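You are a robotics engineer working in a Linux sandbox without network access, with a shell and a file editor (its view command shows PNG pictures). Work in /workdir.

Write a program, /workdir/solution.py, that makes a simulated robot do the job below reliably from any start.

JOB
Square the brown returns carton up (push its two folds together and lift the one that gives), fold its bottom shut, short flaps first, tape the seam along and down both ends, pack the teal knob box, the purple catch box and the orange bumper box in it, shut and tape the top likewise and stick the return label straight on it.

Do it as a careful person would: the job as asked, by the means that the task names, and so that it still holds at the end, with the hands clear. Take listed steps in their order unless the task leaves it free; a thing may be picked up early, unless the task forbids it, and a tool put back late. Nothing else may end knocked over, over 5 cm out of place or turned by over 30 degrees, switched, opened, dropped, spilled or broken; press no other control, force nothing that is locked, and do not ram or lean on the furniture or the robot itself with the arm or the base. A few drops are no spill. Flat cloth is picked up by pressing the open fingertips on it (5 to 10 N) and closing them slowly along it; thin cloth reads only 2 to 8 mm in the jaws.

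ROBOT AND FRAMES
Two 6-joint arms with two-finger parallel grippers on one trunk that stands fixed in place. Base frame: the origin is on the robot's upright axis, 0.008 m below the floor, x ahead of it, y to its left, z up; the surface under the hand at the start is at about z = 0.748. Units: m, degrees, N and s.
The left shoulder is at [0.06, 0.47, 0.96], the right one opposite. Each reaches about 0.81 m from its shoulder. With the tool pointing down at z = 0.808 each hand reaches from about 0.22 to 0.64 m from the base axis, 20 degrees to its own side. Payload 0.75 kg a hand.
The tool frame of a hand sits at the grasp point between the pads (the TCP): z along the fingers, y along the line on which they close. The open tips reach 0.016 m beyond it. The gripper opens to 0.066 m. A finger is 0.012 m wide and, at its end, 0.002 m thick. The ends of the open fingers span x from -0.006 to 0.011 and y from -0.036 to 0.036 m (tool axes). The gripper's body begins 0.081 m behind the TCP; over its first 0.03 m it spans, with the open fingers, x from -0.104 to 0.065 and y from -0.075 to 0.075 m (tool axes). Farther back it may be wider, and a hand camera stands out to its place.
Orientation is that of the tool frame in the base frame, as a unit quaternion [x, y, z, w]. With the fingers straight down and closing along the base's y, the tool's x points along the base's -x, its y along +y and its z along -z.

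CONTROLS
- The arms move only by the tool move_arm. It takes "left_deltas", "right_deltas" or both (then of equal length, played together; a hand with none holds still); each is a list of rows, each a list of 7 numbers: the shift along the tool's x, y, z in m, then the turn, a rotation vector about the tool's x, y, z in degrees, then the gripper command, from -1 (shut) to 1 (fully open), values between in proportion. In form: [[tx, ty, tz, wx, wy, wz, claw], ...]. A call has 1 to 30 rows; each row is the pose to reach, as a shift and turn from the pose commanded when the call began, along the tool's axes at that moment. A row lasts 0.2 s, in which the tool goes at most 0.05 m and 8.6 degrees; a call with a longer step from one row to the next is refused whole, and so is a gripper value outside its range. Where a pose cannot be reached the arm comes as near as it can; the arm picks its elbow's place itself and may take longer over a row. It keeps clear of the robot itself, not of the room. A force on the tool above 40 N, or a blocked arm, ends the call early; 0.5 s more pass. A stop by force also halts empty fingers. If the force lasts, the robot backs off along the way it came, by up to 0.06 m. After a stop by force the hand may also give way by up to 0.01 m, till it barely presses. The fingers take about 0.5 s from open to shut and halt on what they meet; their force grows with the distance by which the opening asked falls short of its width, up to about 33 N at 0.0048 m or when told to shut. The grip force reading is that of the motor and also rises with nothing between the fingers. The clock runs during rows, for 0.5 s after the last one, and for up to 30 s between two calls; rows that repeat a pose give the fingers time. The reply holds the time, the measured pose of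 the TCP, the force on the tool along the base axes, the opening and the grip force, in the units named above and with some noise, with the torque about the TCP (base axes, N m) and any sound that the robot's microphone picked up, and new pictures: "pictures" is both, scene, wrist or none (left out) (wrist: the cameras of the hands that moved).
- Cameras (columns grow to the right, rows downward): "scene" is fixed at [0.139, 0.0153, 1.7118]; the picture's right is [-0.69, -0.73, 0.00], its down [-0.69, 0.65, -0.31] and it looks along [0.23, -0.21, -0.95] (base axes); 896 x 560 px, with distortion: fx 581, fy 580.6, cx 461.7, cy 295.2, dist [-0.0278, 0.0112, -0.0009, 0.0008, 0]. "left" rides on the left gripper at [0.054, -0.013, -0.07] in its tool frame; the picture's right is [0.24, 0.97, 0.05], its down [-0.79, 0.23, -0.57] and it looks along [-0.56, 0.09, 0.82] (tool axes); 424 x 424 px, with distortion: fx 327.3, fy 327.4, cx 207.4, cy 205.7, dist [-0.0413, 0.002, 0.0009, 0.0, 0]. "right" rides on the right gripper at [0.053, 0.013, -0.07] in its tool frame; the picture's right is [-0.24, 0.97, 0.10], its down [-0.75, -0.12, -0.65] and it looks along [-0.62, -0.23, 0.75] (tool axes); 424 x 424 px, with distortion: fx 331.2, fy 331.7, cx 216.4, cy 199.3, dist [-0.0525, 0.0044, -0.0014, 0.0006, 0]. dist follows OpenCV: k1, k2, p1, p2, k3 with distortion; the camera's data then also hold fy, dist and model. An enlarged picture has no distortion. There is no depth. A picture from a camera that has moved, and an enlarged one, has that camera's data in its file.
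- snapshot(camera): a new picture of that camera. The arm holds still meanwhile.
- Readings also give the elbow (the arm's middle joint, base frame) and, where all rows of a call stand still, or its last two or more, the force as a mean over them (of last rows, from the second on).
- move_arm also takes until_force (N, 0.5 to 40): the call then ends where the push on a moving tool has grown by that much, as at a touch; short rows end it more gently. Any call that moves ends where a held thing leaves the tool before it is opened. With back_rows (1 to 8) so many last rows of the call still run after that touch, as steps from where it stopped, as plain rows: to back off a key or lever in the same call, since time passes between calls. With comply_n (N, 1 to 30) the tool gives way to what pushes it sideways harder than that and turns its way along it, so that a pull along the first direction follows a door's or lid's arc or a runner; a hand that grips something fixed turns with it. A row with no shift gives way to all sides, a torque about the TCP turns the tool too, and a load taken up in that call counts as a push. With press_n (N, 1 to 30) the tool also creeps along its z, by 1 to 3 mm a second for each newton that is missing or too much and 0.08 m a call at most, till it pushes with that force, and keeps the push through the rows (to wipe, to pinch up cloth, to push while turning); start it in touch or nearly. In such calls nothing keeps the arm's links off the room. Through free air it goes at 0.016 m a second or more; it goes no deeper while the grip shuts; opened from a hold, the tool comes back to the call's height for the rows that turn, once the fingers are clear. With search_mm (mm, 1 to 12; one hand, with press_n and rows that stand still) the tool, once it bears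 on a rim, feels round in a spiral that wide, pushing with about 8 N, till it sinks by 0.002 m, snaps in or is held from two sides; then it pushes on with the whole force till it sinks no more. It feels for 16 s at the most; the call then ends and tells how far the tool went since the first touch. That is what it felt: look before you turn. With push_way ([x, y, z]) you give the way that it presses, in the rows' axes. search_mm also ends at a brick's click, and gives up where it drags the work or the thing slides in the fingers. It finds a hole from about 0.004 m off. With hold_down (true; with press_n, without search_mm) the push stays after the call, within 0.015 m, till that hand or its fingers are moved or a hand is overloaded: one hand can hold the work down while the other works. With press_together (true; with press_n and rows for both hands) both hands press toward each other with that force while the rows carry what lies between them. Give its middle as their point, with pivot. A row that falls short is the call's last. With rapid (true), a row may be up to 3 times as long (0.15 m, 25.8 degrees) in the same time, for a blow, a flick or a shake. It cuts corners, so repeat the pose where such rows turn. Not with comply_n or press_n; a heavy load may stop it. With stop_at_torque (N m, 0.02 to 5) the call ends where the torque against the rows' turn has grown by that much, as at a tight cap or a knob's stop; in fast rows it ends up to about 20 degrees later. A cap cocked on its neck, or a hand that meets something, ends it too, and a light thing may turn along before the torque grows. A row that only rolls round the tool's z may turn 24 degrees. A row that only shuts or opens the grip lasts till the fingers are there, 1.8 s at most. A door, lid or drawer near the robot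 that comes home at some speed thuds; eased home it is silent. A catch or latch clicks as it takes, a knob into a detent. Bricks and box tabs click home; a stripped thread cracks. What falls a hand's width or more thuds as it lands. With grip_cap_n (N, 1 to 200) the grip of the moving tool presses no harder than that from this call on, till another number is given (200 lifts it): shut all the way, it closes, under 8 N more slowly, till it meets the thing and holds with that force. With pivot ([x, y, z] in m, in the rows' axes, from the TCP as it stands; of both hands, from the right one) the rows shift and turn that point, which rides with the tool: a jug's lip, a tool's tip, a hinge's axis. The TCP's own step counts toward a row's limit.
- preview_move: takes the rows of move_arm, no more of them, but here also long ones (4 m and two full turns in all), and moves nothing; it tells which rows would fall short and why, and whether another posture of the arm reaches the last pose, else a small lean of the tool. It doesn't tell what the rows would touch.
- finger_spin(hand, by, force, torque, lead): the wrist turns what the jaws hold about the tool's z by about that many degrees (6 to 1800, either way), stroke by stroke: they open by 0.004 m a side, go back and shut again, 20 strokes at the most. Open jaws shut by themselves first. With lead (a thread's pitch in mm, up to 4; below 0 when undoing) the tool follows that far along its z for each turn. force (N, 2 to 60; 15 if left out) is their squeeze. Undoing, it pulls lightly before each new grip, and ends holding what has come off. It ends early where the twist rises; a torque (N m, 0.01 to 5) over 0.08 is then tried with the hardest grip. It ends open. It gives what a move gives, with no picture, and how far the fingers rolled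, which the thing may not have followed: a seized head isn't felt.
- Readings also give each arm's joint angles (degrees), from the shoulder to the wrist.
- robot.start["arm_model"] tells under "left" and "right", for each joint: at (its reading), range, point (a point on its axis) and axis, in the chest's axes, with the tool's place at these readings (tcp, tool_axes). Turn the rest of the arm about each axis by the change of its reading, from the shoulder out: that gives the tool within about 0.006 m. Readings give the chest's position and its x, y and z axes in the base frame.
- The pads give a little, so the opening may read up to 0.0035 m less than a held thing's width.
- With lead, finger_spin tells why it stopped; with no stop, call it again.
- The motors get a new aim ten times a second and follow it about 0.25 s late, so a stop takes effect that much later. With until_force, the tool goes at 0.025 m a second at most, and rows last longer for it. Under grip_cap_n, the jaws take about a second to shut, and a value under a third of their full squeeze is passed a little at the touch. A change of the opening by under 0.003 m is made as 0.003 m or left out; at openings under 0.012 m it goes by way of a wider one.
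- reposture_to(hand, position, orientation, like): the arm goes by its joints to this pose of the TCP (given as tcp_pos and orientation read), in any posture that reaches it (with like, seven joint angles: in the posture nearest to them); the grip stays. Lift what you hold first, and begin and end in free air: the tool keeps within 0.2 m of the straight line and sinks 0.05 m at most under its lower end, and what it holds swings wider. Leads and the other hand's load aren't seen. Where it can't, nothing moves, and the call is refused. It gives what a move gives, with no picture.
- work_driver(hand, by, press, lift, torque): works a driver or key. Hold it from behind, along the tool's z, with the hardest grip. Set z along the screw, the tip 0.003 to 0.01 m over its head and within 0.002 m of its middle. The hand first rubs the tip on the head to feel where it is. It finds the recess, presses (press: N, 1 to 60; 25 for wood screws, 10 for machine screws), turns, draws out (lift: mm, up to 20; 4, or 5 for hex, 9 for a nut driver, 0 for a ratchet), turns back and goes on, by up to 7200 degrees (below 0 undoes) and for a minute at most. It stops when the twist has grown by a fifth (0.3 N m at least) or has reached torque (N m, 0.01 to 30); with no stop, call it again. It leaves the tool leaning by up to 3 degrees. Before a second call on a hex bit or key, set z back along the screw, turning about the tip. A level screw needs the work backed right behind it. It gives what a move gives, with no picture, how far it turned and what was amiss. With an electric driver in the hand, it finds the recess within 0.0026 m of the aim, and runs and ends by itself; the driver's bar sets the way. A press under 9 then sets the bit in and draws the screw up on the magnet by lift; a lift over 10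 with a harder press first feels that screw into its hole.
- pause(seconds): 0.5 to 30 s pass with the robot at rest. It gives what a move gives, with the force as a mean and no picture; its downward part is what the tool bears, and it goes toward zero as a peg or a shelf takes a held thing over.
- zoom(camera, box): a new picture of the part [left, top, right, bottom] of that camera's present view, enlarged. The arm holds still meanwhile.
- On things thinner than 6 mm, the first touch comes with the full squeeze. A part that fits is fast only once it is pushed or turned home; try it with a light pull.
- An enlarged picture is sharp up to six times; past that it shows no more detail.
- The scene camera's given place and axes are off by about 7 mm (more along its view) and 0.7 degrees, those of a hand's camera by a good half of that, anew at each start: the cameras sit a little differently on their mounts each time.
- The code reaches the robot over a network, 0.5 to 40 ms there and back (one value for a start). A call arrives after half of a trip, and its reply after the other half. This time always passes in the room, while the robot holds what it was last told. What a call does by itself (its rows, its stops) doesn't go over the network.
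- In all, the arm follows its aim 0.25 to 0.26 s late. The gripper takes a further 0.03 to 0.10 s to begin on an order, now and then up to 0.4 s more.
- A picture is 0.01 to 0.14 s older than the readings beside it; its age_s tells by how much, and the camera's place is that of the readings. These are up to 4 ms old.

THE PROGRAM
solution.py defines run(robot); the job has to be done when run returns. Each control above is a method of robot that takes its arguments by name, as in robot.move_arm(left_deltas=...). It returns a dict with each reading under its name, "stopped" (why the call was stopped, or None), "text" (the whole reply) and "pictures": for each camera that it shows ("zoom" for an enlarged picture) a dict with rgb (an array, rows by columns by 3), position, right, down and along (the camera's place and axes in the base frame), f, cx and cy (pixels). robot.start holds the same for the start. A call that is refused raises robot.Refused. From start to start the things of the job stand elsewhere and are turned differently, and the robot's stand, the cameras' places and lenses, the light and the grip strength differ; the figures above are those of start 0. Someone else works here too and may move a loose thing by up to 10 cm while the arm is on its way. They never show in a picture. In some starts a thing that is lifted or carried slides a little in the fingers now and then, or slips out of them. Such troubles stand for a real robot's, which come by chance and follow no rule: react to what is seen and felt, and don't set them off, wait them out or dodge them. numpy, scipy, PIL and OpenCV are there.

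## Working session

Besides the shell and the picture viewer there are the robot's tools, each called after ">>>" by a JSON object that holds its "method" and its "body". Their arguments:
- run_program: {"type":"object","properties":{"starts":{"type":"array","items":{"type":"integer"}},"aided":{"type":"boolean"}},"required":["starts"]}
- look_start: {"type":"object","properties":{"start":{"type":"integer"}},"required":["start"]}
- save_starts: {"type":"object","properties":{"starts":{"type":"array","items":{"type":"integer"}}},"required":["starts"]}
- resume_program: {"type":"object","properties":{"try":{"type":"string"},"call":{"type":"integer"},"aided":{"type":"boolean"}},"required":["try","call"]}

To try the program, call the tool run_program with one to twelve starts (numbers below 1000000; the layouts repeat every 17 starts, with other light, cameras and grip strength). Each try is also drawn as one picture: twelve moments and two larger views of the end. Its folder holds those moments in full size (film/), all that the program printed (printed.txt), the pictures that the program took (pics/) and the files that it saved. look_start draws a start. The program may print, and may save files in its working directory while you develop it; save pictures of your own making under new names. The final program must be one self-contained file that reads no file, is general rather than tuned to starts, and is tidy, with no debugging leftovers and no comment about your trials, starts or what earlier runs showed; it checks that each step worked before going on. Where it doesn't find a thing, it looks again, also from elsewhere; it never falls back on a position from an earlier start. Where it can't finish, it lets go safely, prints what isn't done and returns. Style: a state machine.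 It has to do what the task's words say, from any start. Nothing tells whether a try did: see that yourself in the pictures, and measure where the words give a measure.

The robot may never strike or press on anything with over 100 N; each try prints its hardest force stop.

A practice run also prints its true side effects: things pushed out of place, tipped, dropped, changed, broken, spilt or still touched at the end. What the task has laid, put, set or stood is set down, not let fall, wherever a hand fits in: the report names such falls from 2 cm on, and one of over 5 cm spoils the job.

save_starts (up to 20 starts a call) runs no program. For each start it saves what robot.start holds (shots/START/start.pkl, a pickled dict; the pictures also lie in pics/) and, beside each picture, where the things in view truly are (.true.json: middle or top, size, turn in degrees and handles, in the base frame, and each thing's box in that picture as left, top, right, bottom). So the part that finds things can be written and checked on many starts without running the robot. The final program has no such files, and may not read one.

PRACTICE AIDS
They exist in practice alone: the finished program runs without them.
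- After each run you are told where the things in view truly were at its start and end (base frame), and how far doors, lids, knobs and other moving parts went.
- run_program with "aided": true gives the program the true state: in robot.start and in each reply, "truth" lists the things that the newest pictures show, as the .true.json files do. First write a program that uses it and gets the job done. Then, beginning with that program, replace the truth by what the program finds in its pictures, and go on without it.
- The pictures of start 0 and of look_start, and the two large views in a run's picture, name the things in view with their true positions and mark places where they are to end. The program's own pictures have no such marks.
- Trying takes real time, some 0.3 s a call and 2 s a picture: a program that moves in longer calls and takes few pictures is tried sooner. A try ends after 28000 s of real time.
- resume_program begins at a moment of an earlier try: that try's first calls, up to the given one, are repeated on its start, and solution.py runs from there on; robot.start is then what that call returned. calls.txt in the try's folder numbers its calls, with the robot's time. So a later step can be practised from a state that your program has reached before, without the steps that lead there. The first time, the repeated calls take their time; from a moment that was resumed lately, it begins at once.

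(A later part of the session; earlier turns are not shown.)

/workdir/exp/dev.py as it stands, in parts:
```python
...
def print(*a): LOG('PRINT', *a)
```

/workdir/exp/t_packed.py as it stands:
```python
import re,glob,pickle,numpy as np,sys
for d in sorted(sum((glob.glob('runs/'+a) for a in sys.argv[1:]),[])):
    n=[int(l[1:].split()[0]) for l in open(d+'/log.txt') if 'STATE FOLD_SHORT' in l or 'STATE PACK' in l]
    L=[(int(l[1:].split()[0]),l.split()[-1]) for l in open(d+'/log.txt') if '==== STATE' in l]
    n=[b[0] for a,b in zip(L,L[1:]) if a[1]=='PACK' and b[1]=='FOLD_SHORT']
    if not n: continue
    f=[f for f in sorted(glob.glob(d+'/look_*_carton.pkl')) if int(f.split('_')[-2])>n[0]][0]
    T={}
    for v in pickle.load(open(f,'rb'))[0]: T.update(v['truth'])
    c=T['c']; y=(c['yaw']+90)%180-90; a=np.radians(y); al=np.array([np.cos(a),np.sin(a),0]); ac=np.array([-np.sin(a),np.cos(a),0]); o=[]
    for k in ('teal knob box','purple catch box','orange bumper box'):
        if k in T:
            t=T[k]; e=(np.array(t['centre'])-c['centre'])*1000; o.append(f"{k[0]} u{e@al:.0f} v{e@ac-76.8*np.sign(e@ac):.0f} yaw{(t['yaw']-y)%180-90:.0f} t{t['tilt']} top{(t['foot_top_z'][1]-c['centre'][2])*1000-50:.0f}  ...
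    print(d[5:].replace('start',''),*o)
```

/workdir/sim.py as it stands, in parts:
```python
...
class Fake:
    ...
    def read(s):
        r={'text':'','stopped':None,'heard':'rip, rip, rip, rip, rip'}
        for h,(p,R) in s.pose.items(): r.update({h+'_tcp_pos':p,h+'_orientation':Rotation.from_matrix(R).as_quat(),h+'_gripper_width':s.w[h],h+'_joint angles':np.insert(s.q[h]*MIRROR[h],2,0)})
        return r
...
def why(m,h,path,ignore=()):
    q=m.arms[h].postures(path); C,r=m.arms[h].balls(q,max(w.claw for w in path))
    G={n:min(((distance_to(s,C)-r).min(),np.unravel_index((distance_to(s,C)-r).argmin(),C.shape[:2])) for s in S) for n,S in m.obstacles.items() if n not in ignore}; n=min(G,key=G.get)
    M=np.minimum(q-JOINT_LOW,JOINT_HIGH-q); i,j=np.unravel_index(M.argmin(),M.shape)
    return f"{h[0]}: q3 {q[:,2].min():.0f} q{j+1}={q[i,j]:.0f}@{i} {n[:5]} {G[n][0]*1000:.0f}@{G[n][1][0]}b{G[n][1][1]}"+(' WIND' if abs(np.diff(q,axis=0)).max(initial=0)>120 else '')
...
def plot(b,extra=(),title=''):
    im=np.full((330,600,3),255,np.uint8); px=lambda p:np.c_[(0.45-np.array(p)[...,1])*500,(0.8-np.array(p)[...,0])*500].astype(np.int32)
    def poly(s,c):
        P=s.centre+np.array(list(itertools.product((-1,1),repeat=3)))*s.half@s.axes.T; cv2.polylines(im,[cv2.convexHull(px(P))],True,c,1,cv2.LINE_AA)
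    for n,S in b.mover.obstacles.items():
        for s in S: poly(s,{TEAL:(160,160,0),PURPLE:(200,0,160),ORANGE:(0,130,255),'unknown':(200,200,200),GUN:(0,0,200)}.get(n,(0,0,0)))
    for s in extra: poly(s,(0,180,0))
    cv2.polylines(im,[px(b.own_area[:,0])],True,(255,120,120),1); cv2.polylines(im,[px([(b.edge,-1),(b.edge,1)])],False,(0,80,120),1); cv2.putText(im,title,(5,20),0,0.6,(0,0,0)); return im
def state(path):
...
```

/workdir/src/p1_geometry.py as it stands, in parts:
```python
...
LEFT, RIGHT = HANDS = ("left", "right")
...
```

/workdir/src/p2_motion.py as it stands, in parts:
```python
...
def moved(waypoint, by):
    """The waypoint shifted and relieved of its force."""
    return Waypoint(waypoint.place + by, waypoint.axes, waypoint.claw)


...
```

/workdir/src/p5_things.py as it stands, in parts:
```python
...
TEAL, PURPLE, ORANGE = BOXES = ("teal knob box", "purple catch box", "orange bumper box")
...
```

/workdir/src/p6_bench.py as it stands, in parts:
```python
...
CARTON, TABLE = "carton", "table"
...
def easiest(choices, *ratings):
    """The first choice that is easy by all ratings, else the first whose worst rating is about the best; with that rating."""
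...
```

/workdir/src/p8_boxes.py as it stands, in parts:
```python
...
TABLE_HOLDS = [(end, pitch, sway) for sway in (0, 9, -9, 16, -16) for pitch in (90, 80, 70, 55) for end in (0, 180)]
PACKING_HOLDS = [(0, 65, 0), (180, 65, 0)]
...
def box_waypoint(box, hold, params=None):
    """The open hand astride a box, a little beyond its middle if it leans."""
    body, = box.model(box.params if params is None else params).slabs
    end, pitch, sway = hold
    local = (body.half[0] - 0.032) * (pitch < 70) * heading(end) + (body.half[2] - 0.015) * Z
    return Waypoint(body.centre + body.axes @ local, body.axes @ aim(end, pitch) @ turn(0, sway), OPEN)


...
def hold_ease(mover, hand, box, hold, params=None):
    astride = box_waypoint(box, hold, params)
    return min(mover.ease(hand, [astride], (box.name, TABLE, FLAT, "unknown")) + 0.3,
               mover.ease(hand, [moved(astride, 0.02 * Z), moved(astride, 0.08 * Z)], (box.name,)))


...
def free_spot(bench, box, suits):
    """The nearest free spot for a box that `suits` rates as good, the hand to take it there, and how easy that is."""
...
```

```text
truly, at the start (base frame, m): brown returns carton middle [0.355, -0.209, 0.735], turned -89.0 degrees; teal knob box middle [0.283, -0.061, 0.752], turned -6.0 degrees; brown returns carton inside top [0.31, -0.21, 0.812], turned -89.0 degrees; purple catch box middle [0.351, 0.066, 0.751], turned 96.0 degrees; orange bumper box middle [0.232, 0.035, 0.749], turned 102.0 degrees; return label middle [0.474, 0.025, 0.808], turned -89.0 degrees; brown returns carton back wall middle [0.359, -0.358, 0.744], turned to 178.0 degrees (shut 90.0, open 0.0); brown returns carton back top flap middle [0.448, -0.356, 0.744], turned to 0.0 degrees (shut 90.0, open 0.0); brown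 returns carton left wall middle [0.354, -0.173, 0.742], turned to 2.0 degrees (shut 90.0, open 0.0); brown returns carton back bottom flap middle [0.27, -0.361, 0.744], turned to 0.0 degrees (shut 90.0, open 0.0); brown returns carton front top flap middle [0.444, -0.206, 0.735], turned to 0.0 degrees (shut 90.0, open 0.0); brown returns carton left top flap middle [0.439, -0.171, 0.742], turned to 0.0 degrees (shut 90.0, open 0.0); brown returns carton front bottom flap middle [0.266, -0.211, 0.735], turned to 0.0 degrees (shut 90.0, open 0.0); brown returns carton left bottom flap middle [0.269, -0.176, 0.742], turned to 0.0 degrees (shut 90.0, open 0.0); door panel middle [0.26, 0.189, 0.748], turned 1.0 degrees; carton leaflet middle [0.661, -0.276, 0.866], turned -89.0 degrees
truly, at the end (base frame, m): brown returns carton middle [0.429, -0.102, 0.786], turned -35.0 degrees; return label middle [0.402, -0.138, 0.838], turned -125.0 degrees; locking bar middle [0.237, 0.554, 0.743], turned -85.0 degrees; red tape gun middle [0.386, -0.574, 0.762], turned 33.0 degrees; plain stile middle [0.367, 0.292, 0.743], turned -179.0 degrees; door panel middle [0.26, 0.189, 0.748], turned 1.0 degrees; door panel middle [0.4, 0.201, 0.748], turned 2.0 degrees; door leaflet middle [0.639, 0.544, 0.866], turned -89.0 degrees
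truly, parts that move: brown returns carton back wall turns from 90 (shut) to 0 (open) degrees: 178 at the start, 45 to 178 on the way, 89.8 at the end; brown returns carton back top flap turns from 90 (shut) to 0 (open) degrees: 0 at the start, -5.7 to 90.8 on the way, 90.3 at the end; brown returns carton left wall turns from 90 (shut) to 0 (open) degrees: 2 at the start, 2 to 135 on the way, 90.2 at the end; brown returns carton back bottom flap turns from 90 (shut) to 0 (open) degrees: 0 at the start, -4.1 to 90.4 on the way, 90 at the end; brown returns carton front top flap turns from 90 (shut) to 0 (open) degrees: 0 at the start, -0.3 to 90.4 on the way, 90.3 at the end; brown returns carton left top flap turns from 90 (shut) to 0 (open) degrees: 0 at the start, -4.2 to 137.2 on the way, 90 at the end; brown returns carton front bottom flap turns from 90 (shut) to 0 (open) degrees: 0 at the start, 0 to 90.5 on the way, 90 at the end; brown returns carton left bottom flap turns from 90 (shut) to 0 (open) degrees: 0 at the start, 0 to 155.1 on the way, 89.7 at the end

start 306: the program ran to its end; ended at 1486 s after 847 calls; force stops 0; side effects: none; picture: runs/093_start306/film.png
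truly, at the start (base frame, m): brown returns carton middle [0.357, -0.201, 0.75], turned -76.0 degrees; teal knob box middle [0.276, 0.021, 0.766], turned 25.0 degrees; brown returns carton inside top [0.313, -0.212, 0.826], turned -76.0 degrees; purple catch box middle [0.389, 0.064, 0.765], turned 85.0 degrees; orange bumper box middle [0.256, 0.129, 0.763], turned 48.0 degrees; return label middle [0.53, 0.081, 0.823], turned -108.0 degrees; label feeder middle [0.554, 0.073, 0.785], turned -108.0 degrees; brown returns carton left top flap middle [0.43, -0.146, 0.756], turned to 0.0 degrees (shut 90.0, open 0.0); brown returns carton left wall middle [0.348, -0.167, 0.756], turned to 2.0 degrees (shut 90.0, open 0.0); door panel middle [0.395, 0.228, 0.763], turned 4.0 degrees; door panel middle [0.26, 0.218, 0.763], turned 4.0 degrees; brown returns carton left bottom flap middle [0.266, -0.188, 0.756], turned to 0.0 degrees (shut 90.0, open 0.0); brown returns carton front top flap middle [0.443, -0.179, 0.75], turned to 0.0 degrees (shut 90.0, open 0.0); brown returns carton front bottom flap middle [0.27, -0.223, 0.75], turned to 0.0 degrees (shut 90.0, open 0.0); brown returns carton back wall middle [0.393, -0.346, 0.759], turned to 178.0 degrees (shut 90.0, open 0.0); brown returns carton back bottom flap middle [0.307, -0.368, 0.759], turned to 0.0 degrees (shut 90.0, open 0.0)
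truly, at the end (base frame, m): brown returns carton middle [0.432, -0.123, 0.8], turned -30.0 degrees; return label middle [0.403, -0.172, 0.853], turned -119.0 degrees; locking bar middle [0.221, 0.51, 0.758], turned -97.0 degrees; plain stile middle [0.362, 0.326, 0.757], turned -176.0 degrees; door panel middle [0.26, 0.218, 0.763], turned 4.0 degrees; door panel middle [0.395, 0.228, 0.763], turned 4.0 degrees; door leaflet middle [0.621, 0.592, 0.88], turned -86.0 degrees
truly, parts that move: brown returns carton left top flap turns from 90 (shut) to 0 (open) degrees: 0 at the start, -1.9 to 158.1 on the way, 92.5 at the end; brown returns carton left wall turns from 90 (shut) to 0 (open) degrees: 2 at the start, 2 to 135 on the way, 88.2 at the end; brown returns carton left bottom flap turns from 90 (shut) to 0 (open) degrees: 0 at the start, 0 to 157.8 on the way, 89.7 at the end; brown returns carton front top flap turns from 90 (shut) to 0 (open) degrees: 0 at the start, -2.2 to 90.8 on the way, 90.4 at the end; brown returns carton front bottom flap turns from 90 (shut) to 0 (open) degrees: 0 at the start, 0 to 90.6 on the way, 90 at the end; brown returns carton back wall turns from 90 (shut) to 0 (open) degrees: 178 at the start, 45 to 178 on the way, 91.8 at the end; brown returns carton back bottom flap turns from 90 (shut) to 0 (open) degrees: 0 at the start, -6.9 to 90.5 on the way, 90 at the end; brown returns carton right wall turns from 90 (shut) to 0 (open) degrees: 2 at the start, 2 to 135 on the way, 88.2 at the end

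start 307: the program ran to its end; ended at 1346 s after 683 calls; force stops 0; side effects: none; picture: runs/093_start307/film.png
truly, at the start (base frame, m): brown returns carton middle [0.461, -0.157, 0.735], turned -94.0 degrees; teal knob box middle [0.489, 0.078, 0.751], turned -168.0 degrees; brown returns carton inside top [0.416, -0.154, 0.811], turned -94.0 degrees; purple catch box middle [0.43, 0.146, 0.75], turned -5.0 degrees; orange bumper box middle [0.489, -0.01, 0.748], turned -168.0 degrees; return label middle [0.6, 0.065, 0.808], turned -94.0 degrees; brown returns carton back wall middle [0.452, -0.307, 0.744], turned to 178.0 degrees (shut 90.0, open 0.0); brown returns carton back bottom flap middle [0.363, -0.301, 0.744], turned to 0.0 degrees (shut 90.0, open 0.0); brown returns carton front bottom flap middle [0.372, -0.152, 0.735], turned to 0.0 degrees (shut 90.0, open 0.0); brown returns carton left wall middle [0.463, -0.122, 0.741], turned to 2.0 degrees (shut 90.0, open 0.0); brown returns carton left bottom flap middle [0.378, -0.117, 0.741], turned to 0.0 degrees (shut 90.0, open 0.0); brown returns carton back top flap middle [0.54, -0.312, 0.744], turned to 0.0 degrees (shut 90.0, open 0.0); brown returns carton front top flap middle [0.55, -0.163, 0.735], turned to 0.0 degrees (shut 90.0, open 0.0); brown returns carton left top flap middle [0.548, -0.127, 0.741], turned to 0.0 degrees (shut 90.0, open 0.0); carton leaflet middle [0.759, -0.251, 0.866], turned -94.0 degrees; red tape gun middle [0.453, -0.522, 0.762], turned 0.0 degrees
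truly, at the end (base frame, m): brown returns carton middle [0.445, -0.095, 0.785], turned -37.0 degrees; return label middle [0.416, -0.133, 0.838], turned -129.0 degrees; red tape gun middle [0.459, -0.522, 0.762], turned -3.0 degrees; brown returns carton back top flap middle [0.379, -0.19, 0.836], turned to 90.3 degrees (shut 90.0, open 0.0); brown returns carton back wall middle [0.356, -0.22, 0.785], turned to 92.3 degrees (shut 90.0, open 0.0); brown returns carton right top flap middle [0.458, -0.203, 0.832], turned to 90.1 degrees (shut 90.0, open 0.0); door panel middle [0.401, 0.247, 0.748], turned -4.0 degrees; plain stile middle [0.517, 0.34, 0.742], turned 176.0 degrees; brown returns carton right wall middle [0.489, -0.226, 0.785], turned to 87.7 degrees (shut 90.0, open 0.0); brown returns carton left top flap middle [0.343, -0.112, 0.832], turned to 89.9 degrees (shut 90.0, open 0.0); brown returns carton front top flap middle [0.421, -0.125, 0.836], turned to 90.2 degrees (shut 90.0, open 0.0)
truly, parts that move: brown returns carton back wall turns from 90 (shut) to 0 (open) degrees: 178 at the start, 45 to 178 on the way, 92.3 at the end; brown returns carton back bottom flap turns from 90 (shut) to 0 (open) degrees: 0 at the start, -4.2 to 90.4 on the way, 90 at the end; brown returns carton front bottom flap turns from 90 (shut) to 0 (open) degrees: 0 at the start, -2.5 to 90.4 on the way, 90 at the end; brown returns carton left wall turns from 90 (shut) to 0 (open) degrees: 2 at the start, 2 to 135 on the way, 87.7 at the end; brown returns carton left bottom flap turns from 90 (shut) to 0 (open) degrees: 0 at the start, 0 to 161.5 on the way, 89.7 at the end; brown returns carton back top flap turns from 90 (shut) to 0 (open) degrees: 0 at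 the start, -4.5 to 90.4 on the way, 90.3 at the end; brown returns carton front top flap turns from 90 (shut) to 0 (open) degrees: 0 at the start, -2.8 to 90.4 on the way, 90.2 at the end; brown returns carton left top flap turns from 90 (shut) to 0 (open) degrees: 0 at the start, -2.2 to 153.1 on the way, 89.9 at the end

start 308: the program ran to its end; ended at 1314 s after 681 calls; force stops 0; side effects: none; picture: runs/093_start308/film.png
truly, at the start (base frame, m): brown returns carton middle [0.443, 0.002, 0.745], turned -88.0 degrees; teal knob box middle [0.247, 0.131, 0.761], turned -127.0 degrees; brown returns carton inside top [0.398, 0.0, 0.822], turned -88.0 degrees; purple catch box middle [0.381, 0.179, 0.76], turned -142.0 degrees; orange bumper box middle [0.232, 0.265, 0.758], turned 21.0 degrees; return label middle [0.503, 0.23, 0.818], turned -66.0 degrees; door panel middle [0.395, 0.372, 0.758], turned 7.0 degrees; label feeder middle [0.527, 0.24, 0.781], turned -66.0 degrees; door panel middle [0.252, 0.357, 0.758], turned 10.0 degrees; brown returns carton left bottom flap middle [0.357, 0.034, 0.752], turned to 0.0 degrees (shut 90.0, open 0.0); brown returns carton front bottom flap middle [0.354, -0.001, 0.745], turned to 0.0 degrees (shut 90.0, open 0.0); brown returns carton back bottom flap middle [0.359, -0.151, 0.754], turned to 0.0 degrees (shut 90.0, open 0.0); brown returns carton left wall middle [0.441, 0.037, 0.752], turned to 2.0 degrees (shut 90.0, open 0.0); press-in hinge middle [0.521, 0.408, 0.779], turned -41.0 degrees; plain stile middle [0.342, 0.469, 0.753], turned -172.0 degrees; brown returns carton back wall middle [0.448, -0.148, 0.754], turned to 178.0 degrees (shut 90.0, open 0.0)
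truly, at the end (base frame, m): brown returns carton middle [0.419, -0.102, 0.796], turned -32.0 degrees; return label middle [0.393, -0.142, 0.848], turned -124.0 degrees; plain stile middle [0.342, 0.469, 0.753], turned -172.0 degrees; door panel middle [0.252, 0.357, 0.758], turned 10.0 degrees; door panel middle [0.395, 0.372, 0.758], turned 7.0 degrees; brown returns carton back top flap middle [0.36, -0.201, 0.846], turned to 90.2 degrees (shut 90.0, open 0.0); brown returns carton back wall middle [0.34, -0.233, 0.796], turned to 91.1 degrees (shut 90.0, open 0.0); red tape gun middle [0.467, -0.43, 0.772], turned 14.0 degrees; brown returns carton right top flap middle [0.442, -0.207, 0.843], turned to 89.9 degrees (shut 90.0, open 0.0); press-in hinge middle [0.521, 0.408, 0.779], turned -41.0 degrees; brown returns carton left top flap middle [0.317, -0.128, 0.842], turned to 90.4 degrees (shut 90.0, open 0.0); brown returns carton right wall middle [0.474, -0.227, 0.796], turned to 88.9 degrees (shut 90.0, open 0.0); brown returns carton front top flap middle [0.399, -0.134, 0.846], turned to 90.2 degrees (shut 90.0, open 0.0); label feeder middle [0.527, 0.24, 0.781], turned -66.0 degrees; brown returns carton left wall middle [0.285, -0.109, 0.796], turned to 88.9 degrees (shut 90.0, open 0.0)
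truly, parts that move: brown returns carton left bottom flap turns from 90 (shut) to 0 (open) degrees: 0 at the start, 0 to 156.2 on the way, 89.7 at the end; brown returns carton front bottom flap turns from 90 (shut) to 0 (open) degrees: 0 at the start, 0 to 90.6 on the way, 90 at the end; brown returns carton back bottom flap turns from 90 (shut) to 0 (open) degrees: 0 at the start, -7.2 to 90.5 on the way, 90 at the end; brown returns carton left wall turns from 90 (shut) to 0 (open) degrees: 2 at the start, 2 to 135 on the way, 88.9 at the end; brown returns carton back wall turns from 90 (shut) to 0 (open) degrees: 178 at the start, 45 to 178 on the way, 91.1 at the end; brown returns carton left top flap turns from 90 (shut) to 0 (open) degrees: 0 at the start, -1.5 to 156 on the way, 90.4 at the end; brown returns carton front top flap turns from 90 (shut) to 0 (open) degrees: 0 at the start, -0.5 to 90.4 on the way, 90.2 at the end; brown returns carton back top flap turns from 90 (shut) to 0 (open) degrees: 0 at the start, -2.6 to 90.3 on the way, 90.2 at the end

start 309: the program ran to its end; ended at 1471 s after 765 calls; force stops 0; side effects: none; picture: runs/093_start309/film.png
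truly, at the start (base frame, m): teal knob box middle [0.303, 0.136, 0.759], turned 157.0 degrees; brown returns carton inside top [0.276, -0.11, 0.82], turned -77.0 degrees; purple catch box middle [0.405, 0.107, 0.758], turned 60.0 degrees; orange bumper box middle [0.362, 0.21, 0.756], turned 170.0 degrees; return label middle [0.514, 0.079, 0.816], turned -92.0 degrees; label feeder middle [0.54, 0.079, 0.779], turned -92.0 degrees; door panel middle [0.457, 0.273, 0.756], turned -5.0 degrees; door panel middle [0.322, 0.286, 0.756], turned -5.0 degrees; press-in hinge middle [0.56, 0.221, 0.779], turned -60.0 degrees; brown returns carton left top flap middle [0.395, -0.047, 0.75], turned to 0.0 degrees (shut 90.0, open 0.0); brown returns carton left wall middle [0.312, -0.066, 0.75], turned to 2.0 degrees (shut 90.0, open 0.0); brown returns carton front top flap middle [0.406, -0.08, 0.743], turned to 0.0 degrees (shut 90.0, open 0.0); brown returns carton left bottom flap middle [0.229, -0.085, 0.75], turned to 0.0 degrees (shut 90.0, open 0.0); brown returns carton front bottom flap middle [0.233, -0.12, 0.743], turned to 0.0 degrees (shut 90.0, open 0.0); brown returns carton back wall middle [0.353, -0.246, 0.752], turned to 178.0 degrees (shut 90.0, open 0.0); brown returns carton back top flap middle [0.44, -0.226, 0.752], turned to 0.0 degrees (shut 90.0, open 0.0)
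truly, at the end (base frame, m): brown returns carton middle [0.425, -0.107, 0.794], turned -35.0 degrees; return label middle [0.392, -0.142, 0.846], turned -127.0 degrees; red tape gun middle [0.351, -0.464, 0.77], turned 47.0 degrees; door panel middle [0.321, 0.287, 0.756], turned -5.0 degrees; locking bar middle [0.343, 0.648, 0.75], turned -88.0 degrees; plain stile middle [0.463, 0.353, 0.751], turned 174.0 degrees; door panel middle [0.457, 0.273, 0.756], turned -5.0 degrees; brown returns carton back wall middle [0.336, -0.233, 0.794], turned to 90.5 degrees (shut 90.0, open 0.0); brown returns carton back top flap middle [0.358, -0.201, 0.844], turned to 90.5 degrees (shut 90.0, open 0.0); brown returns carton right top flap middle [0.441, -0.213, 0.837], turned to 95.5 degrees (shut 90.0, open 0.0); brown returns carton right wall middle [0.472, -0.235, 0.794], turned to 89.5 degrees (shut 90.0, open 0.0)
truly, parts that move: brown returns carton left top flap turns from 90 (shut) to 0 (open) degrees: 0 at the start, -0.5 to 164.6 on the way, 93.7 at the end; brown returns carton left wall turns from 90 (shut) to 0 (open) degrees: 2 at the start, 2 to 135 on the way, 89.5 at the end; brown returns carton front top flap turns from 90 (shut) to 0 (open) degrees: 0 at the start, -1.8 to 90.6 on the way, 90.4 at the end; brown returns carton left bottom flap turns from 90 (shut) to 0 (open) degrees: 0 at the start, 0 to 155.7 on the way, 89.7 at the end; brown returns carton front bottom flap turns from 90 (shut) to 0 (open) degrees: 0 at the start, -6.8 to 90.5 on the way, 90 at the end; brown returns carton back wall turns from 90 (shut) to 0 (open) degrees: 178 at the start, 45 to 178 on the way, 90.5 at the end; brown returns carton back top flap turns from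 90 (shut) to 0 (open) degrees: 0 at the start, -2.7 to 90.6 on the way, 90.5 at the end; brown returns carton back bottom flap turns from 90 (shut) to 0 (open) degrees: 0 at the start, -9.5 to 90.4 on the way, 90 at the end

start 312: the program ran to its end; ended at 1472 s after 767 calls; force stops 0; side effects: none; picture: runs/093_start312/film.png
truly, at the start (base frame, m): brown returns carton middle [0.324, -0.192, 0.738], turned -87.0 degrees; teal knob box middle [0.315, 0.145, 0.754], turned 77.0 degrees; brown returns carton inside top [0.28, -0.194, 0.815], turned -87.0 degrees; purple catch box middle [0.397, 0.051, 0.753], turned 78.0 degrees; orange bumper box middle [0.281, 0.025, 0.751], turned -21.0 degrees; return label middle [0.514, 0.051, 0.812], turned -90.0 degrees; brown returns carton back top flap middle [0.421, -0.337, 0.747], turned to 0.0 degrees (shut 90.0, open 0.0); carton leaflet middle [0.657, -0.272, 0.869], turned -94.0 degrees; brown returns carton back wall middle [0.332, -0.341, 0.747], turned to 178.0 degrees (shut 90.0, open 0.0); red tape gun middle [0.345, -0.519, 0.765], turned -9.0 degrees; brown returns carton front top flap middle [0.413, -0.187, 0.738], turned to 0.0 degrees (shut 90.0, open 0.0); label feeder middle [0.54, 0.051, 0.774], turned -90.0 degrees; brown returns carton left top flap middle [0.408, -0.152, 0.745], turned to 0.0 degrees (shut 90.0, open 0.0); brown returns carton back bottom flap middle [0.243, -0.346, 0.747], turned to 0.0 degrees (shut 90.0, open 0.0); door panel middle [0.449, 0.227, 0.751], turned -8.0 degrees; brown returns carton left wall middle [0.323, -0.157, 0.745], turned to 2.0 degrees (shut 90.0, open 0.0)
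truly, at the end (base frame, m): brown returns carton middle [0.443, -0.111, 0.789], turned -37.0 degrees; return label middle [0.411, -0.145, 0.841], turned -129.0 degrees; red tape gun middle [0.345, -0.507, 0.765], turned -3.0 degrees; locking bar middle [0.365, 0.572, 0.746], turned -98.0 degrees; plain stile middle [0.429, 0.338, 0.747], turned 175.0 degrees; door panel middle [0.311, 0.254, 0.751], turned -9.0 degrees; brown returns carton back wall middle [0.348, -0.232, 0.789], turned to 89.5 degrees (shut 90.0, open 0.0); door panel middle [0.449, 0.227, 0.751], turned -8.0 degrees; brown returns carton back top flap middle [0.371, -0.202, 0.839], turned to 90.3 degrees (shut 90.0, open 0.0); brown returns carton right top flap middle [0.454, -0.216, 0.834], turned to 92.7 degrees (shut 90.0, open 0.0)
truly, parts that move: brown returns carton back top flap turns from 90 (shut) to 0 (open) degrees: 0 at the start, -2.8 to 90.5 on the way, 90.3 at the end; brown returns carton back wall turns from 90 (shut) to 0 (open) degrees: 178 at the start, 45 to 178 on the way, 89.5 at the end; brown returns carton front top flap turns from 90 (shut) to 0 (open) degrees: 0 at the start, -1.3 to 90.4 on the way, 90.2 at the end; brown returns carton left top flap turns from 90 (shut) to 0 (open) degrees: 0 at the start, -0.1 to 155 on the way, 90.7 at the end; brown returns carton back bottom flap turns from 90 (shut) to 0 (open) degrees: 0 at the start, -13.3 to 90.5 on the way, 90 at the end; brown returns carton left wall turns from 90 (shut) to 0 (open) degrees: 2 at the start, 2 to 135 on the way, 90.5 at the end; brown returns carton left bottom flap turns from 90 (shut) to 0 (open) degrees: 0 at the start, -0.1 to 156.7 on the way, 89.7 at the end; brown returns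 carton front bottom flap turns from 90 (shut) to 0 (open) degrees: 0 at the start, -5.4 to 90.6 on the way, 90 at the end

start 314: the program ran to its end; ended at 1439 s after 756 calls; force stops 1, the hardest at 49 N; side effects: none; picture: runs/093_start314/film.png
truly, at the start (base frame, m): brown returns carton middle [0.425, -0.079, 0.751], turned -82.0 degrees; teal knob box middle [0.298, 0.102, 0.768], turned -127.0 degrees; brown returns carton inside top [0.381, -0.084, 0.828], turned -82.0 degrees; purple catch box middle [0.426, 0.172, 0.767], turned 122.0 degrees; orange bumper box middle [0.327, 0.226, 0.765], turned 44.0 degrees; return label middle [0.551, 0.173, 0.824], turned -88.0 degrees; brown returns carton left bottom flap middle [0.336, -0.055, 0.757], turned to 0.0 degrees (shut 90.0, open 0.0); brown returns carton front bottom flap middle [0.337, -0.09, 0.751], turned to 0.0 degrees (shut 90.0, open 0.0); brown returns carton left wall middle [0.421, -0.044, 0.757], turned to 2.0 degrees (shut 90.0, open 0.0); brown returns carton back bottom flap middle [0.357, -0.239, 0.76], turned to 0.0 degrees (shut 90.0, open 0.0); brown returns carton back wall middle [0.445, -0.227, 0.76], turned to 178.0 degrees (shut 90.0, open 0.0); brown returns carton left top flap middle [0.505, -0.033, 0.757], turned to 0.0 degrees (shut 90.0, open 0.0); brown returns carton front top flap middle [0.513, -0.067, 0.751], turned to 0.0 degrees (shut 90.0, open 0.0); door panel middle [0.325, 0.322, 0.764], turned -1.0 degrees; brown returns carton back top flap middle [0.533, -0.215, 0.76], turned to 0.0 degrees (shut 90.0, open 0.0); door panel middle [0.472, 0.317, 0.764], turned 8.0 degrees
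truly, at the end (base frame, m): brown returns carton middle [0.419, -0.097, 0.801], turned -36.0 degrees; return label middle [0.39, -0.134, 0.854], turned -125.0 degrees; door panel middle [0.325, 0.322, 0.764], turned -1.0 degrees; red tape gun middle [0.412, -0.405, 0.778], turned -8.0 degrees; plain stile middle [0.429, 0.44, 0.759], turned -179.0 degrees; brown returns carton back top flap middle [0.356, -0.194, 0.852], turned to 90.2 degrees (shut 90.0, open 0.0); brown returns carton back wall middle [0.333, -0.225, 0.802], turned to 92.4 degrees (shut 90.0, open 0.0); brown returns carton right top flap middle [0.435, -0.205, 0.848], turned to 89.9 degrees (shut 90.0, open 0.0); door panel middle [0.472, 0.317, 0.764], turned 8.0 degrees; brown returns carton right wall middle [0.466, -0.227, 0.802], turned to 87.6 degrees (shut 90.0, open 0.0); brown returns carton left top flap middle [0.317, -0.116, 0.847], turned to 92.5 degrees (shut 90.0, open 0.0); brown returns carton front top flap middle [0.396, -0.128, 0.852], turned to 90.2 degrees (shut 90.0, open 0.0); brown returns carton left wall middle [0.286, -0.095, 0.802], turned to 87.6 degrees (shut 90.0, open 0.0)
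truly, parts that move: brown returns carton left bottom flap turns from 90 (shut) to 0 (open) degrees: 0 at the start, 0 to 153.5 on the way, 89.7 at the end; brown returns carton front bottom flap turns from 90 (shut) to 0 (open) degrees: 0 at the start, -2.4 to 90.4 on the way, 90 at the end; brown returns carton left wall turns from 90 (shut) to 0 (open) degrees: 2 at the start, 2 to 131 on the way, 87.6 at the end; brown returns carton back bottom flap turns from 90 (shut) to 0 (open) degrees: 0 at the start, -7.2 to 90.3 on the way, 90 at the end; brown returns carton back wall turns from 90 (shut) to 0 (open) degrees: 178 at the start, 49 to 178 on the way, 92.4 at the end; brown returns carton left top flap turns from 90 (shut) to 0 (open) degrees: 0 at the start, -1.5 to 162.6 on the way, 92.5 at the end; brown returns carton front top flap turns from 90 (shut) to 0 (open) degrees: 0 at the start, -3.4 to 90.4 on the way, 90.2 at the end; brown returns carton back top flap turns from 90 (shut) to 0 (open) degrees: 0 at the start, -3.8 to 90.4 on the way, 90.2 at the end

start 315: the program ran to its end; ended at 1476 s after 781 calls; force stops 1, the hardest at 40 N; side effects: none; picture: runs/093_start315/film.png
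truly, at the start (base frame, m): brown returns carton middle [0.319, -0.143, 0.752], turned -79.0 degrees; teal knob box middle [0.265, 0.038, 0.768], turned 31.0 degrees; brown returns carton inside top [0.275, -0.151, 0.828], turned -79.0 degrees; purple catch box middle [0.44, 0.148, 0.767], turned -107.0 degrees; orange bumper box middle [0.31, 0.184, 0.765], turned -117.0 degrees; return label middle [0.561, 0.104, 0.825], turned -99.0 degrees; brown returns carton left wall middle [0.312, -0.109, 0.758], turned to 2.0 degrees (shut 90.0, open 0.0); brown returns carton left top flap middle [0.396, -0.093, 0.758], turned to 0.0 degrees (shut 90.0, open 0.0); brown returns carton left bottom flap middle [0.229, -0.124, 0.758], turned to 0.0 degrees (shut 90.0, open 0.0); brown returns carton front top flap middle [0.406, -0.126, 0.752], turned to 0.0 degrees (shut 90.0, open 0.0); brown returns carton front bottom flap middle [0.232, -0.16, 0.752], turned to 0.0 degrees (shut 90.0, open 0.0); brown returns carton back wall middle [0.347, -0.29, 0.761], turned to 178.0 degrees (shut 90.0, open 0.0); brown returns carton back top flap middle [0.434, -0.274, 0.761], turned to 0.0 degrees (shut 90.0, open 0.0); brown returns carton back bottom flap middle [0.26, -0.307, 0.761], turned to 0.0 degrees (shut 90.0, open 0.0); door panel middle [0.321, 0.315, 0.765], turned -19.0 degrees; label feeder middle [0.587, 0.1, 0.787], turned -99.0 degrees
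truly, at the end (base frame, m): brown returns carton middle [0.419, -0.135, 0.802], turned -42.0 degrees; return label middle [0.389, -0.166, 0.855], turned -132.0 degrees; red tape gun middle [0.385, -0.493, 0.779], turned 31.0 degrees; door panel middle [0.321, 0.315, 0.765], turned -19.0 degrees; plain stile middle [0.472, 0.406, 0.759], turned 163.0 degrees; locking bar middle [0.339, 0.676, 0.76], turned -101.0 degrees; brown returns carton back top flap middle [0.342, -0.221, 0.853], turned to 90.5 degrees (shut 90.0, open 0.0); brown returns carton back wall middle [0.317, -0.25, 0.802], turned to 90.2 degrees (shut 90.0, open 0.0); brown returns carton right top flap middle [0.423, -0.241, 0.846], turned to 94.6 degrees (shut 90.0, open 0.0); door panel middle [0.487, 0.284, 0.765], turned -31.0 degrees; brown returns carton right wall middle [0.451, -0.267, 0.802], turned to 89.8 degrees (shut 90.0, open 0.0); brown returns carton front top flap middle [0.393, -0.163, 0.853], turned to 90.5 degrees (shut 90.0, open 0.0); brown returns carton left top flap middle [0.313, -0.143, 0.847], turned to 93.2 degrees (shut 90.0, open 0.0)
truly, parts that move: brown returns carton left wall turns from 90 (shut) to 0 (open) degrees: 2 at the start, 2 to 135 on the way, 89.8 at the end; brown returns carton left top flap turns from 90 (shut) to 0 (open) degrees: 0 at the start, -1.6 to 158.6 on the way, 93.2 at the end; brown returns carton left bottom flap turns from 90 (shut) to 0 (open) degrees: 0 at the start, 0 to 164 on the way, 89.7 at the end; brown returns carton front top flap turns from 90 (shut) to 0 (open) degrees: 0 at the start, -1.7 to 91 on the way, 90.5 at the end; brown returns carton front bottom flap turns from 90 (shut) to 0 (open) degrees: 0 at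 the start, -4.3 to 90.7 on the way, 90 at the end; brown returns carton back wall turns from 90 (shut) to 0 (open) degrees: 178 at the start, 45 to 178 on the way, 90.2 at the end; brown returns carton back top flap turns from 90 (shut) to 0 (open) degrees: 0 at the start, -3 to 90.6 on the way, 90.5 at the end; brown returns carton back bottom flap turns from 90 (shut) to 0 (open) degrees: 0 at the start, -7.4 to 90.7 on the way, 90 at the end

start 316: the program ran to its end; ended at 1329 s after 684 calls; force stops 0; side effects: none; picture: runs/093_start316/film.png
truly, at the start (base frame, m): teal knob box middle [0.402, 0.041, 0.764], turned 4.0 degrees; brown returns carton inside top [0.488, -0.126, 0.825], turned -105.0 degrees; purple catch box middle [0.544, 0.079, 0.763], turned -51.0 degrees; orange bumper box middle [0.406, 0.161, 0.761], turned -22.0 degrees; return label middle [0.656, 0.113, 0.822], turned -89.0 degrees; brown returns carton back bottom flap middle [0.406, -0.259, 0.758], turned to 0.0 degrees (shut 90.0, open 0.0); brown returns carton right bottom flap middle [0.401, -0.294, 0.751], turned to -0.0 degrees (shut 90.0, open 0.0); brown returns carton back wall middle [0.492, -0.282, 0.758], turned to 178.0 degrees (shut 90.0, open 0.0); brown returns carton front bottom flap middle [0.445, -0.114, 0.748], turned to 0.0 degrees (shut 90.0, open 0.0); door panel middle [0.396, 0.278, 0.762], turned -9.0 degrees; brown returns carton left bottom flap middle [0.458, -0.081, 0.755], turned to 0.0 degrees (shut 90.0, open 0.0); brown returns carton right wall middle [0.482, -0.316, 0.751], turned to 2.0 degrees (shut 90.0, open 0.0); brown returns carton left wall middle [0.54, -0.103, 0.755], turned to 2.0 degrees (shut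 90.0, open 0.0); brown returns carton back top flap middle [0.577, -0.305, 0.758], turned to 0.0 degrees (shut 90.0, open 0.0); brown returns carton right top flap middle [0.564, -0.338, 0.751], turned to -0.0 degrees (shut 90.0, open 0.0); door panel middle [0.546, 0.284, 0.762], turned 4.0 degrees
truly, at the end (base frame, m): brown returns carton middle [0.495, -0.1, 0.799], turned -43.0 degrees; return label middle [0.463, -0.133, 0.851], turned -134.0 degrees; locking bar middle [0.367, 0.644, 0.756], turned -90.0 degrees; door panel middle [0.396, 0.278, 0.762], turned -9.0 degrees; plain stile middle [0.507, 0.386, 0.757], turned -177.0 degrees; door panel middle [0.546, 0.284, 0.762], turned 4.0 degrees
truly, parts that move: brown returns carton back bottom flap turns from 90 (shut) to 0 (open) degrees: 0 at the start, -4.4 to 90.5 on the way, 90 at the end; brown returns carton right bottom flap turns from 90 (shut) to 0 (open) degrees: -0 at the start, -0 to 161.2 on the way, 89.7 at the end; brown returns carton back wall turns from 90 (shut) to 0 (open) degrees: 178 at the start, 45 to 178 on the way, 92.1 at the end; brown returns carton front bottom flap turns from 90 (shut) to 0 (open) degrees: 0 at the start, -2.3 to 90.6 on the way, 90 at the end; brown returns carton left bottom flap turns from 90 (shut) to 0 (open) degrees: 0 at the start, 0 to 163.7 on the way, 89.7 at the end; brown returns carton right wall turns from 90 (shut) to 0 (open) degrees: 2 at the start, 2 to 135 on the way, 87.9 at the end; brown returns carton left wall turns from 90 (shut) to 0 (open) degrees: 2 at the start, 2 to 135 on the way, 87.9 at the end; brown returns carton back top flap turns from 90 (shut) to 0 (open) degrees: 0 at the start, -2.9 to 90.5 on the way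, 90.4 at the end
```

```bash
cd /workdir; for d in runs/093*; do echo "${d: -3} $(grep -h 'FAIL\|TODO' $d/log.txt | sed 's/Setback//; s/^\[\([0-9]*\) [0-9]*\]/\1/; s/FAIL //' | cut -c1-110 | tr '\n' ';')"; done; python3 exp/t_packed.py '093*'
```

```text
301 386 travel<approach<pack_box<pack ('the move was stopped: stopped in row 6 (right hand): the held thing left t;462 go<lift<pick_box<pack_box<pack ('the move was stopped: stopped in row 5 (right hand): the held thing left ;555 go<crease_flap<crease_short ('the move was stopped: stopped in row 19 (right hand): the held thing left th;758 check_tape ('some tape is missing');802 roll<tape_seam<tape ('the roller has missed its place on the carton');826 roll<tape_seam<tape ('the roller has missed its place on the carton');975 TODO [];
302 277 roll<tape_seam<tape ('the roller has missed its place on the carton');378 shift_box<clear_boxes<pack_box<pack ('there is no free spot for the orange bumper box');389 shift_box<clear_boxes<pack_box<pack ('there is no free spot for the orange bumper box');400 shift_box<clear_boxes<pack_box<pack ('there is no free spot for the orange bumper box');411 shift_box<clear_boxes<pack_box<pack ('there is no free spot for the orange bumper box');422 shift_box<clear_boxes<pack_box<pack ('there is no free spot for the orange bumper box');433 shift_box<clear_boxes<pack_box<pack ('there is no free spot for the orange bumper box');441 TODO ['teal knob box', 'purple catch box', 'orange bumper box', 'taping the top shut', 'return label'];
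303 355 pick_box<shift_box<pack_box<pack ("the teal knob box has come to lie out of the right hand's reach");530 go<crease_flap<crease_short ('the move was stopped: stopped in row 19 (right hand): the force on the tool ;705 TODO [];
304 635 TODO [];
306 28 calibrate<survey<survey ('the right camera could not be calibrated');418 travel<approach<pack_box<pack ('the move was stopped: stopped in row 4 (right hand): the held thing left t;656 roll<tape_seam<tape ('the roller has missed its place on the carton');741 label_on_carton<rub_label<rub_label ('the label is not on the carton');764 label_on_carton<rub_label<rub_label ('the label is not on the carton');787 label_on_carton<rub_label<rub_label ('the label is not on the carton');810 label_on_carton<rub_label<rub_label ('the label is not on the carton');847 TODO [];
307 146 fold_flap<fold_short ("the fingers have missed a flap's edge");683 TODO [];
308 53 pop_open<open_up ('the carton has not opened');603 roll<tape_seam<tape ('the roller has missed its place on the carton');681 TODO [];
309 295 check_tape ('some tape is missing');480 go<lift<pick_box<shift_box<pack_box<pack ('the move was stopped: stopped in row 5 (left hand): the held th;575 fold_flap<fold_short ('a flap has sprung back');765 TODO [];
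312 226 roll<tape_seam<tape ('the roller has missed its place on the carton');333 check_tape ('some tape is missing');767 TODO [];
314 524 crease_short ('a short flap has sprung back');668 check_tape ('some tape is missing');756 TODO [];
315 68 pop_open<open_up ('the carton has not opened');103 pop_open<open_up ('the carton has not opened');138 go<go<pop_open<open_up ('the move was stopped: stopped in row 9 (left hand): the force on the tool passed ;454 pick_box<pack_box<pack ("the teal knob box has come to lie out of the right hand's reach");781 TODO [];
316 516 crease_short ('a short flap has sprung back');684 TODO [];
093_301 t u32 v28 yaw0 t6 top-57 90x52x36; p u-28 v19 yaw0 t7 top-58 100x50x34; o u1 v29 yaw-1 t3 top-30 80x45x30;
093_303 t u30 v23 yaw0 t6 top-55 93x54x37; p u-33 v20 yaw0 t8 top-56 103x52x35; o u-1 v29 yaw-1 t3 top-28 83x47x31;
093_304 t u24 v21 yaw-2 t5 top-56 95x55x38; p u-37 v17 yaw-2 t2 top-58 106x53x36; o u-0 v30 yaw-1 t2 top-27 85x48x32;
093_306 t u29 v27 yaw0 t6 top-58 89x51x35; p u-31 v24 yaw1 t8 top-58 98x49x33; o u1 v33 yaw-1 t4 top-31 79x44x30;
093_307 t u27 v24 yaw-1 t5 top-57 90x52x36; p u-31 v18 yaw-1 t8 top-58 100x50x34; o u1 v27 yaw0 t3 top-30 80x45x30;
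093_308 t u26 v21 yaw-2 t6 top-57 91x52x36; p u-31 v17 yaw-1 t8 top-58 101x50x34; o u-1 v28 yaw-1 t3 top-30 81x45x30;
093_309 t u29 v25 yaw1 t7 top-58 88x51x35; p u-31 v22 yaw0 t7 top-60 97x49x33; o u-2 v28 yaw0 t3 top-33 78x44x29;
093_312 t u28 v29 yaw1 t7 top-59 86x50x34; p u-30 v23 yaw0 t7 top-61 95x48x32; o u-2 v28 yaw0 t2 top-34 76x43x29;
093_314 t u29 v23 yaw-2 t5 top-56 93x54x37; p u-29 v15 yaw0 t7 top-57 103x52x35; o u1 v27 yaw0 t3 top-27 82x46x31;
093_315 t u30 v26 yaw0 t6 top-56 92x53x37; p u-33 v19 yaw0 t8 top-57 102x51x35; o u0 v30 yaw0 t3 top-28 82x46x31;
093_316 t u30 v27 yaw-1 t6 top-58 88x51x35; p u-29 v21 yaw0 t7 top-59 97x49x33; o u-0 v30 yaw0 t3 top-32 78x44x29;
```

```bash
cd /workdir && grep -h "shift\|spot\|edge" runs/093_start302/log.txt | cut -c1-150 | head -20; ls runs/093_start302/state_37* ; cat > /tmp/t.py <<'E'
exec(open('/workdir/sim.py').read())
j=state('runs/093_start302/state_378.pkl'); b=j.bench
im=plot(b); cv2.imwrite('v/a.png',cv2.resize(im[:,60:560],None,fx=2,fy=2,interpolation=cv2.INTER_CUBIC))
for n in BOXES: print(n,b.things[n].params)
E
python3 - < /tmp/t.py
```

```text
[28 44] edge 0.327
[28 44] shift purple catch box (-0.000 0.015 30 0 0) 0.662 ['left']
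[40 90] shift orange bumper box (0.015 0.030 60 0 0) 0.507 ['right']
[92 191] spot (0.435 -0.170 -41) 0.61
[92 191] spot (0.435 -0.170 -80) 0.61
[328 616] spot (0.465 -0.185 -55) 0.61
[364 672] spot (0.435 -0.155 -40) 0.601
[378 699] shift orange bumper box (-0.000 0.075 -30 0 0) -1.73e-15 ['left']
[378 699] FAIL shift_box<clear_boxes<pack_box<pack Setback('there is no free spot for the orange bumper box')
[379 699] PRINT Setback in PACK: there is no free spot for the orange bumper box
[389 737] shift orange bumper box (-0.000 0.075 -30 0 0) -1.73e-15 ['left']
[389 737] FAIL shift_box<clear_boxes<pack_box<pack Setback('there is no free spot for the orange bumper box')
[390 737] PRINT Setback in PACK: there is no free spot for the orange bumper box
[400 775] shift orange bumper box (-0.000 0.075 -30 0 0) -1.73e-15 ['left']
[400 775] FAIL shift_box<clear_boxes<pack_box<pack Setback('there is no free spot for the orange bumper box')
[401 775] PRINT Setback in PACK: there is no free spot for the orange bumper box
[411 812] shift orange bumper box (-0.000 0.075 -30 0 0) -1.73e-15 ['left']
[411 812] FAIL shift_box<clear_boxes<pack_box<pack Setback('there is no free spot for the orange bumper box')
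[412 812] PRINT Setback in PACK: there is no free spot for the orange bumper box
[422 850] shift orange bumper box (-0.000 0.075 -30 0 0) -1.73e-15 ['left']
runs/093_start302/state_378.pkl
runs/093_start302/state_379.pkl
teal knob box [ 0.383  0.149 14.903  0.737  1.044]
purple catch box [  0.495   0.093 114.592   0.737   1.047]
orange bumper box [  0.39    0.074 205.788   0.737   1.049]
```

View /workdir/v/a.png

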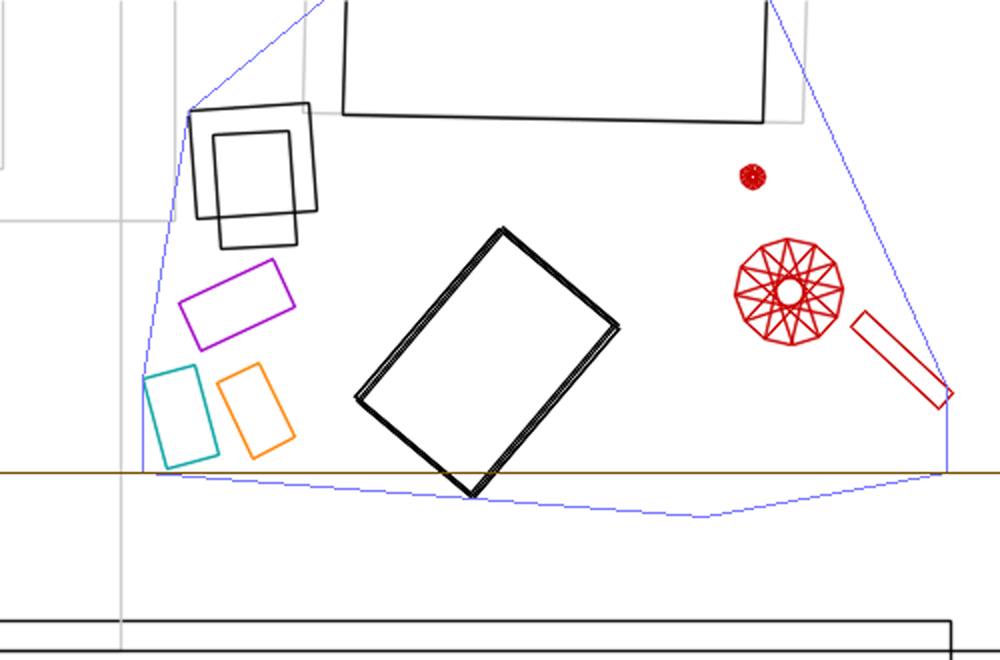

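```bash
cd /workdir && grep -h "shift\|STATE" runs/093_start302/log.txt | sed -n '20,34p' | cut -c1-100; cat > /tmp/t.py <<'E'
exec(open('/workdir/sim.py').read())
j=state('runs/093_start302/state_378.pkl'); b=j.bench; m=b.mover
for n in BOXES:
    box=b.things[n]
    for h in HANDS:
        e={hold:hold_ease(m,h,box,hold) for hold in TABLE_HOLDS}; k=max(e,key=e.get); a=box_waypoint(box,k)
        print(n,h,k,round(e[k],2),why(m,h,[a],(n,TABLE,'unknown')),why(m,h,[moved(a,0.02*Z),moved(a,0.08*Z)],(n,)))
box=b.things[TEAL]
def handy(p=None): return easiest(PACKING_HOLDS, lambda hold: hold_ease(m, RIGHT, box, hold, p))[1]
t=time.time(); print(free_spot(b,box,handy),time.time()-t)
O={n:m.obstacles.pop(n) for n in BOXES[1:]}
print(free_spot(b,box,handy))
for x in np.arange(0.6,0.33,-0.03):
    print(round(x,2),' '.join(f"{max(max(handy(np.r_[x,y,w,box.params[3:]]) for w in range(0,180,20)),-0.9):4.1f}" for y in np.arange(0.15,-0.45,-0.03)))
E
python3 - < /tmp/t.py
```

```text
[200 396] ==== STATE FOLD_LONG
[218 429] ==== STATE SET_IN_PLACE
[218 429] ==== STATE TAKE_GUN
[226 449] ==== STATE TAPE
[278 539] ==== STATE RECOVER
[287 550] ==== STATE TAPE
[306 581] ==== STATE RETURN_GUN
[313 596] ==== STATE CHECK_TAPE
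[328 616] ==== STATE SET_IN_PLACE
[343 637] ==== STATE SET_IN_PLACE
[343 637] ==== STATE TURN_OVER
[364 672] ==== STATE SET_IN_PLACE
[378 699] ==== STATE SET_IN_PLACE
[378 699] ==== STATE PACK
[378 699] shift orange bumper box (-0.000 0.075 -30 0 0) -1.73e-15 ['left']
teal knob box left (0, 90, 16) 1.0 l: q3 107 q2=30@0 orang 10@0b4 l: q3 105 q2=28@0 unkno 18@0b1
teal knob box right (0, 55, -16) -0.7 r: q3 41 q3=41@0 orang -11@0b5 r: q3 40 q3=40@1 orang 5@0b4
purple catch box left (180, 80, -9) 0.81 l: q3 70 q2=49@0 orang 8@0b5 l: q3 67 q2=47@0 retur 13@0b2
purple catch box right (0, 90, 0) -3.99 r: q3 11 q3=11@0 carto -7@0b3 r: q3 11 q3=11@0 carto -8@1b3
orange bumper box left (180, 90, -9) 0.48 l: q3 62 q2=53@0 teal  3@0b1 l: q3 59 q3=59@1 teal  11@0b0
orange bumper box right (180, 55, -9) 0.11 r: q3 71 q2=53@0 carto 1@0b8 r: q3 70 q2=50@0 carto 2@1b8
(array([ 0.383,  0.074, 44.903,  0.737,  1.044]), 'left', np.float64(4.04768811061255e-15)) 13.227143287658691
(array([ 0.383,  0.059, 74.903,  0.737,  1.044]), 'left', np.float64(0.5952224819435357))
0.6 -0.9 -0.9 -0.9 -0.9 -0.9 -0.9 -0.9 -0.9 -0.9 -0.9 -0.9 -0.9 -0.8  0.5  1.0  1.0  1.0  1.0  0.7  1.0
0.57 -0.9 -0.9 -0.9 -0.9 -0.9 -0.9 -0.9 -0.7 -0.9 -0.9 -0.9 -0.9 -0.9 -0.9  0.2  1.0  1.0  1.0  0.9  0.7
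0.54 -0.9 -0.9 -0.9 -0.9 -0.9 -0.9 -0.5 -0.9 -0.9 -0.9 -0.9 -0.9 -0.9 -0.2 -0.9  0.1  1.0  1.0  1.0 -0.0
0.51 -0.9 -0.9 -0.9 -0.9 -0.9 -0.3 -0.9 -0.9 -0.9 -0.9 -0.9 -0.9 -0.7 -0.9 -0.5 -0.7  0.7  1.0  0.7 -0.2
0.48 -0.9 -0.9 -0.9 -0.9 -0.4 -0.9 -0.9 -0.9 -0.9 -0.4 -0.9 -0.1 -0.9 -0.9 -0.9 -0.5  0.1  1.0  0.9  0.0
0.45 -0.9 -0.9 -0.9 -0.7 -0.3 -0.9 -0.9 -0.9 -0.6 -0.9  0.1 -0.2 -0.9 -0.9 -0.9 -0.7  0.4  1.0  1.0  0.9
0.42 -0.9 -0.9 -0.9  0.2 -0.7 -0.9 -0.9 -0.9 -0.9 -0.2 -0.4 -0.8 -0.5 -0.9 -0.5 -0.8  0.8  1.0  1.0  1.0
0.39 -0.9 -0.9 -0.2  0.9 -0.0 -0.4 -0.9 -0.9 -0.9 -0.6 -0.7 -0.7 -0.9 -0.5 -0.9  0.4  1.0  1.0  1.0  1.0
0.36 -0.9 -0.9  0.5  1.0  1.0 -0.0 -0.7 -0.9 -0.9 -0.9 -0.9 -0.9 -0.8 -0.9  0.2  1.0  1.0  1.0  1.0  1.0
```

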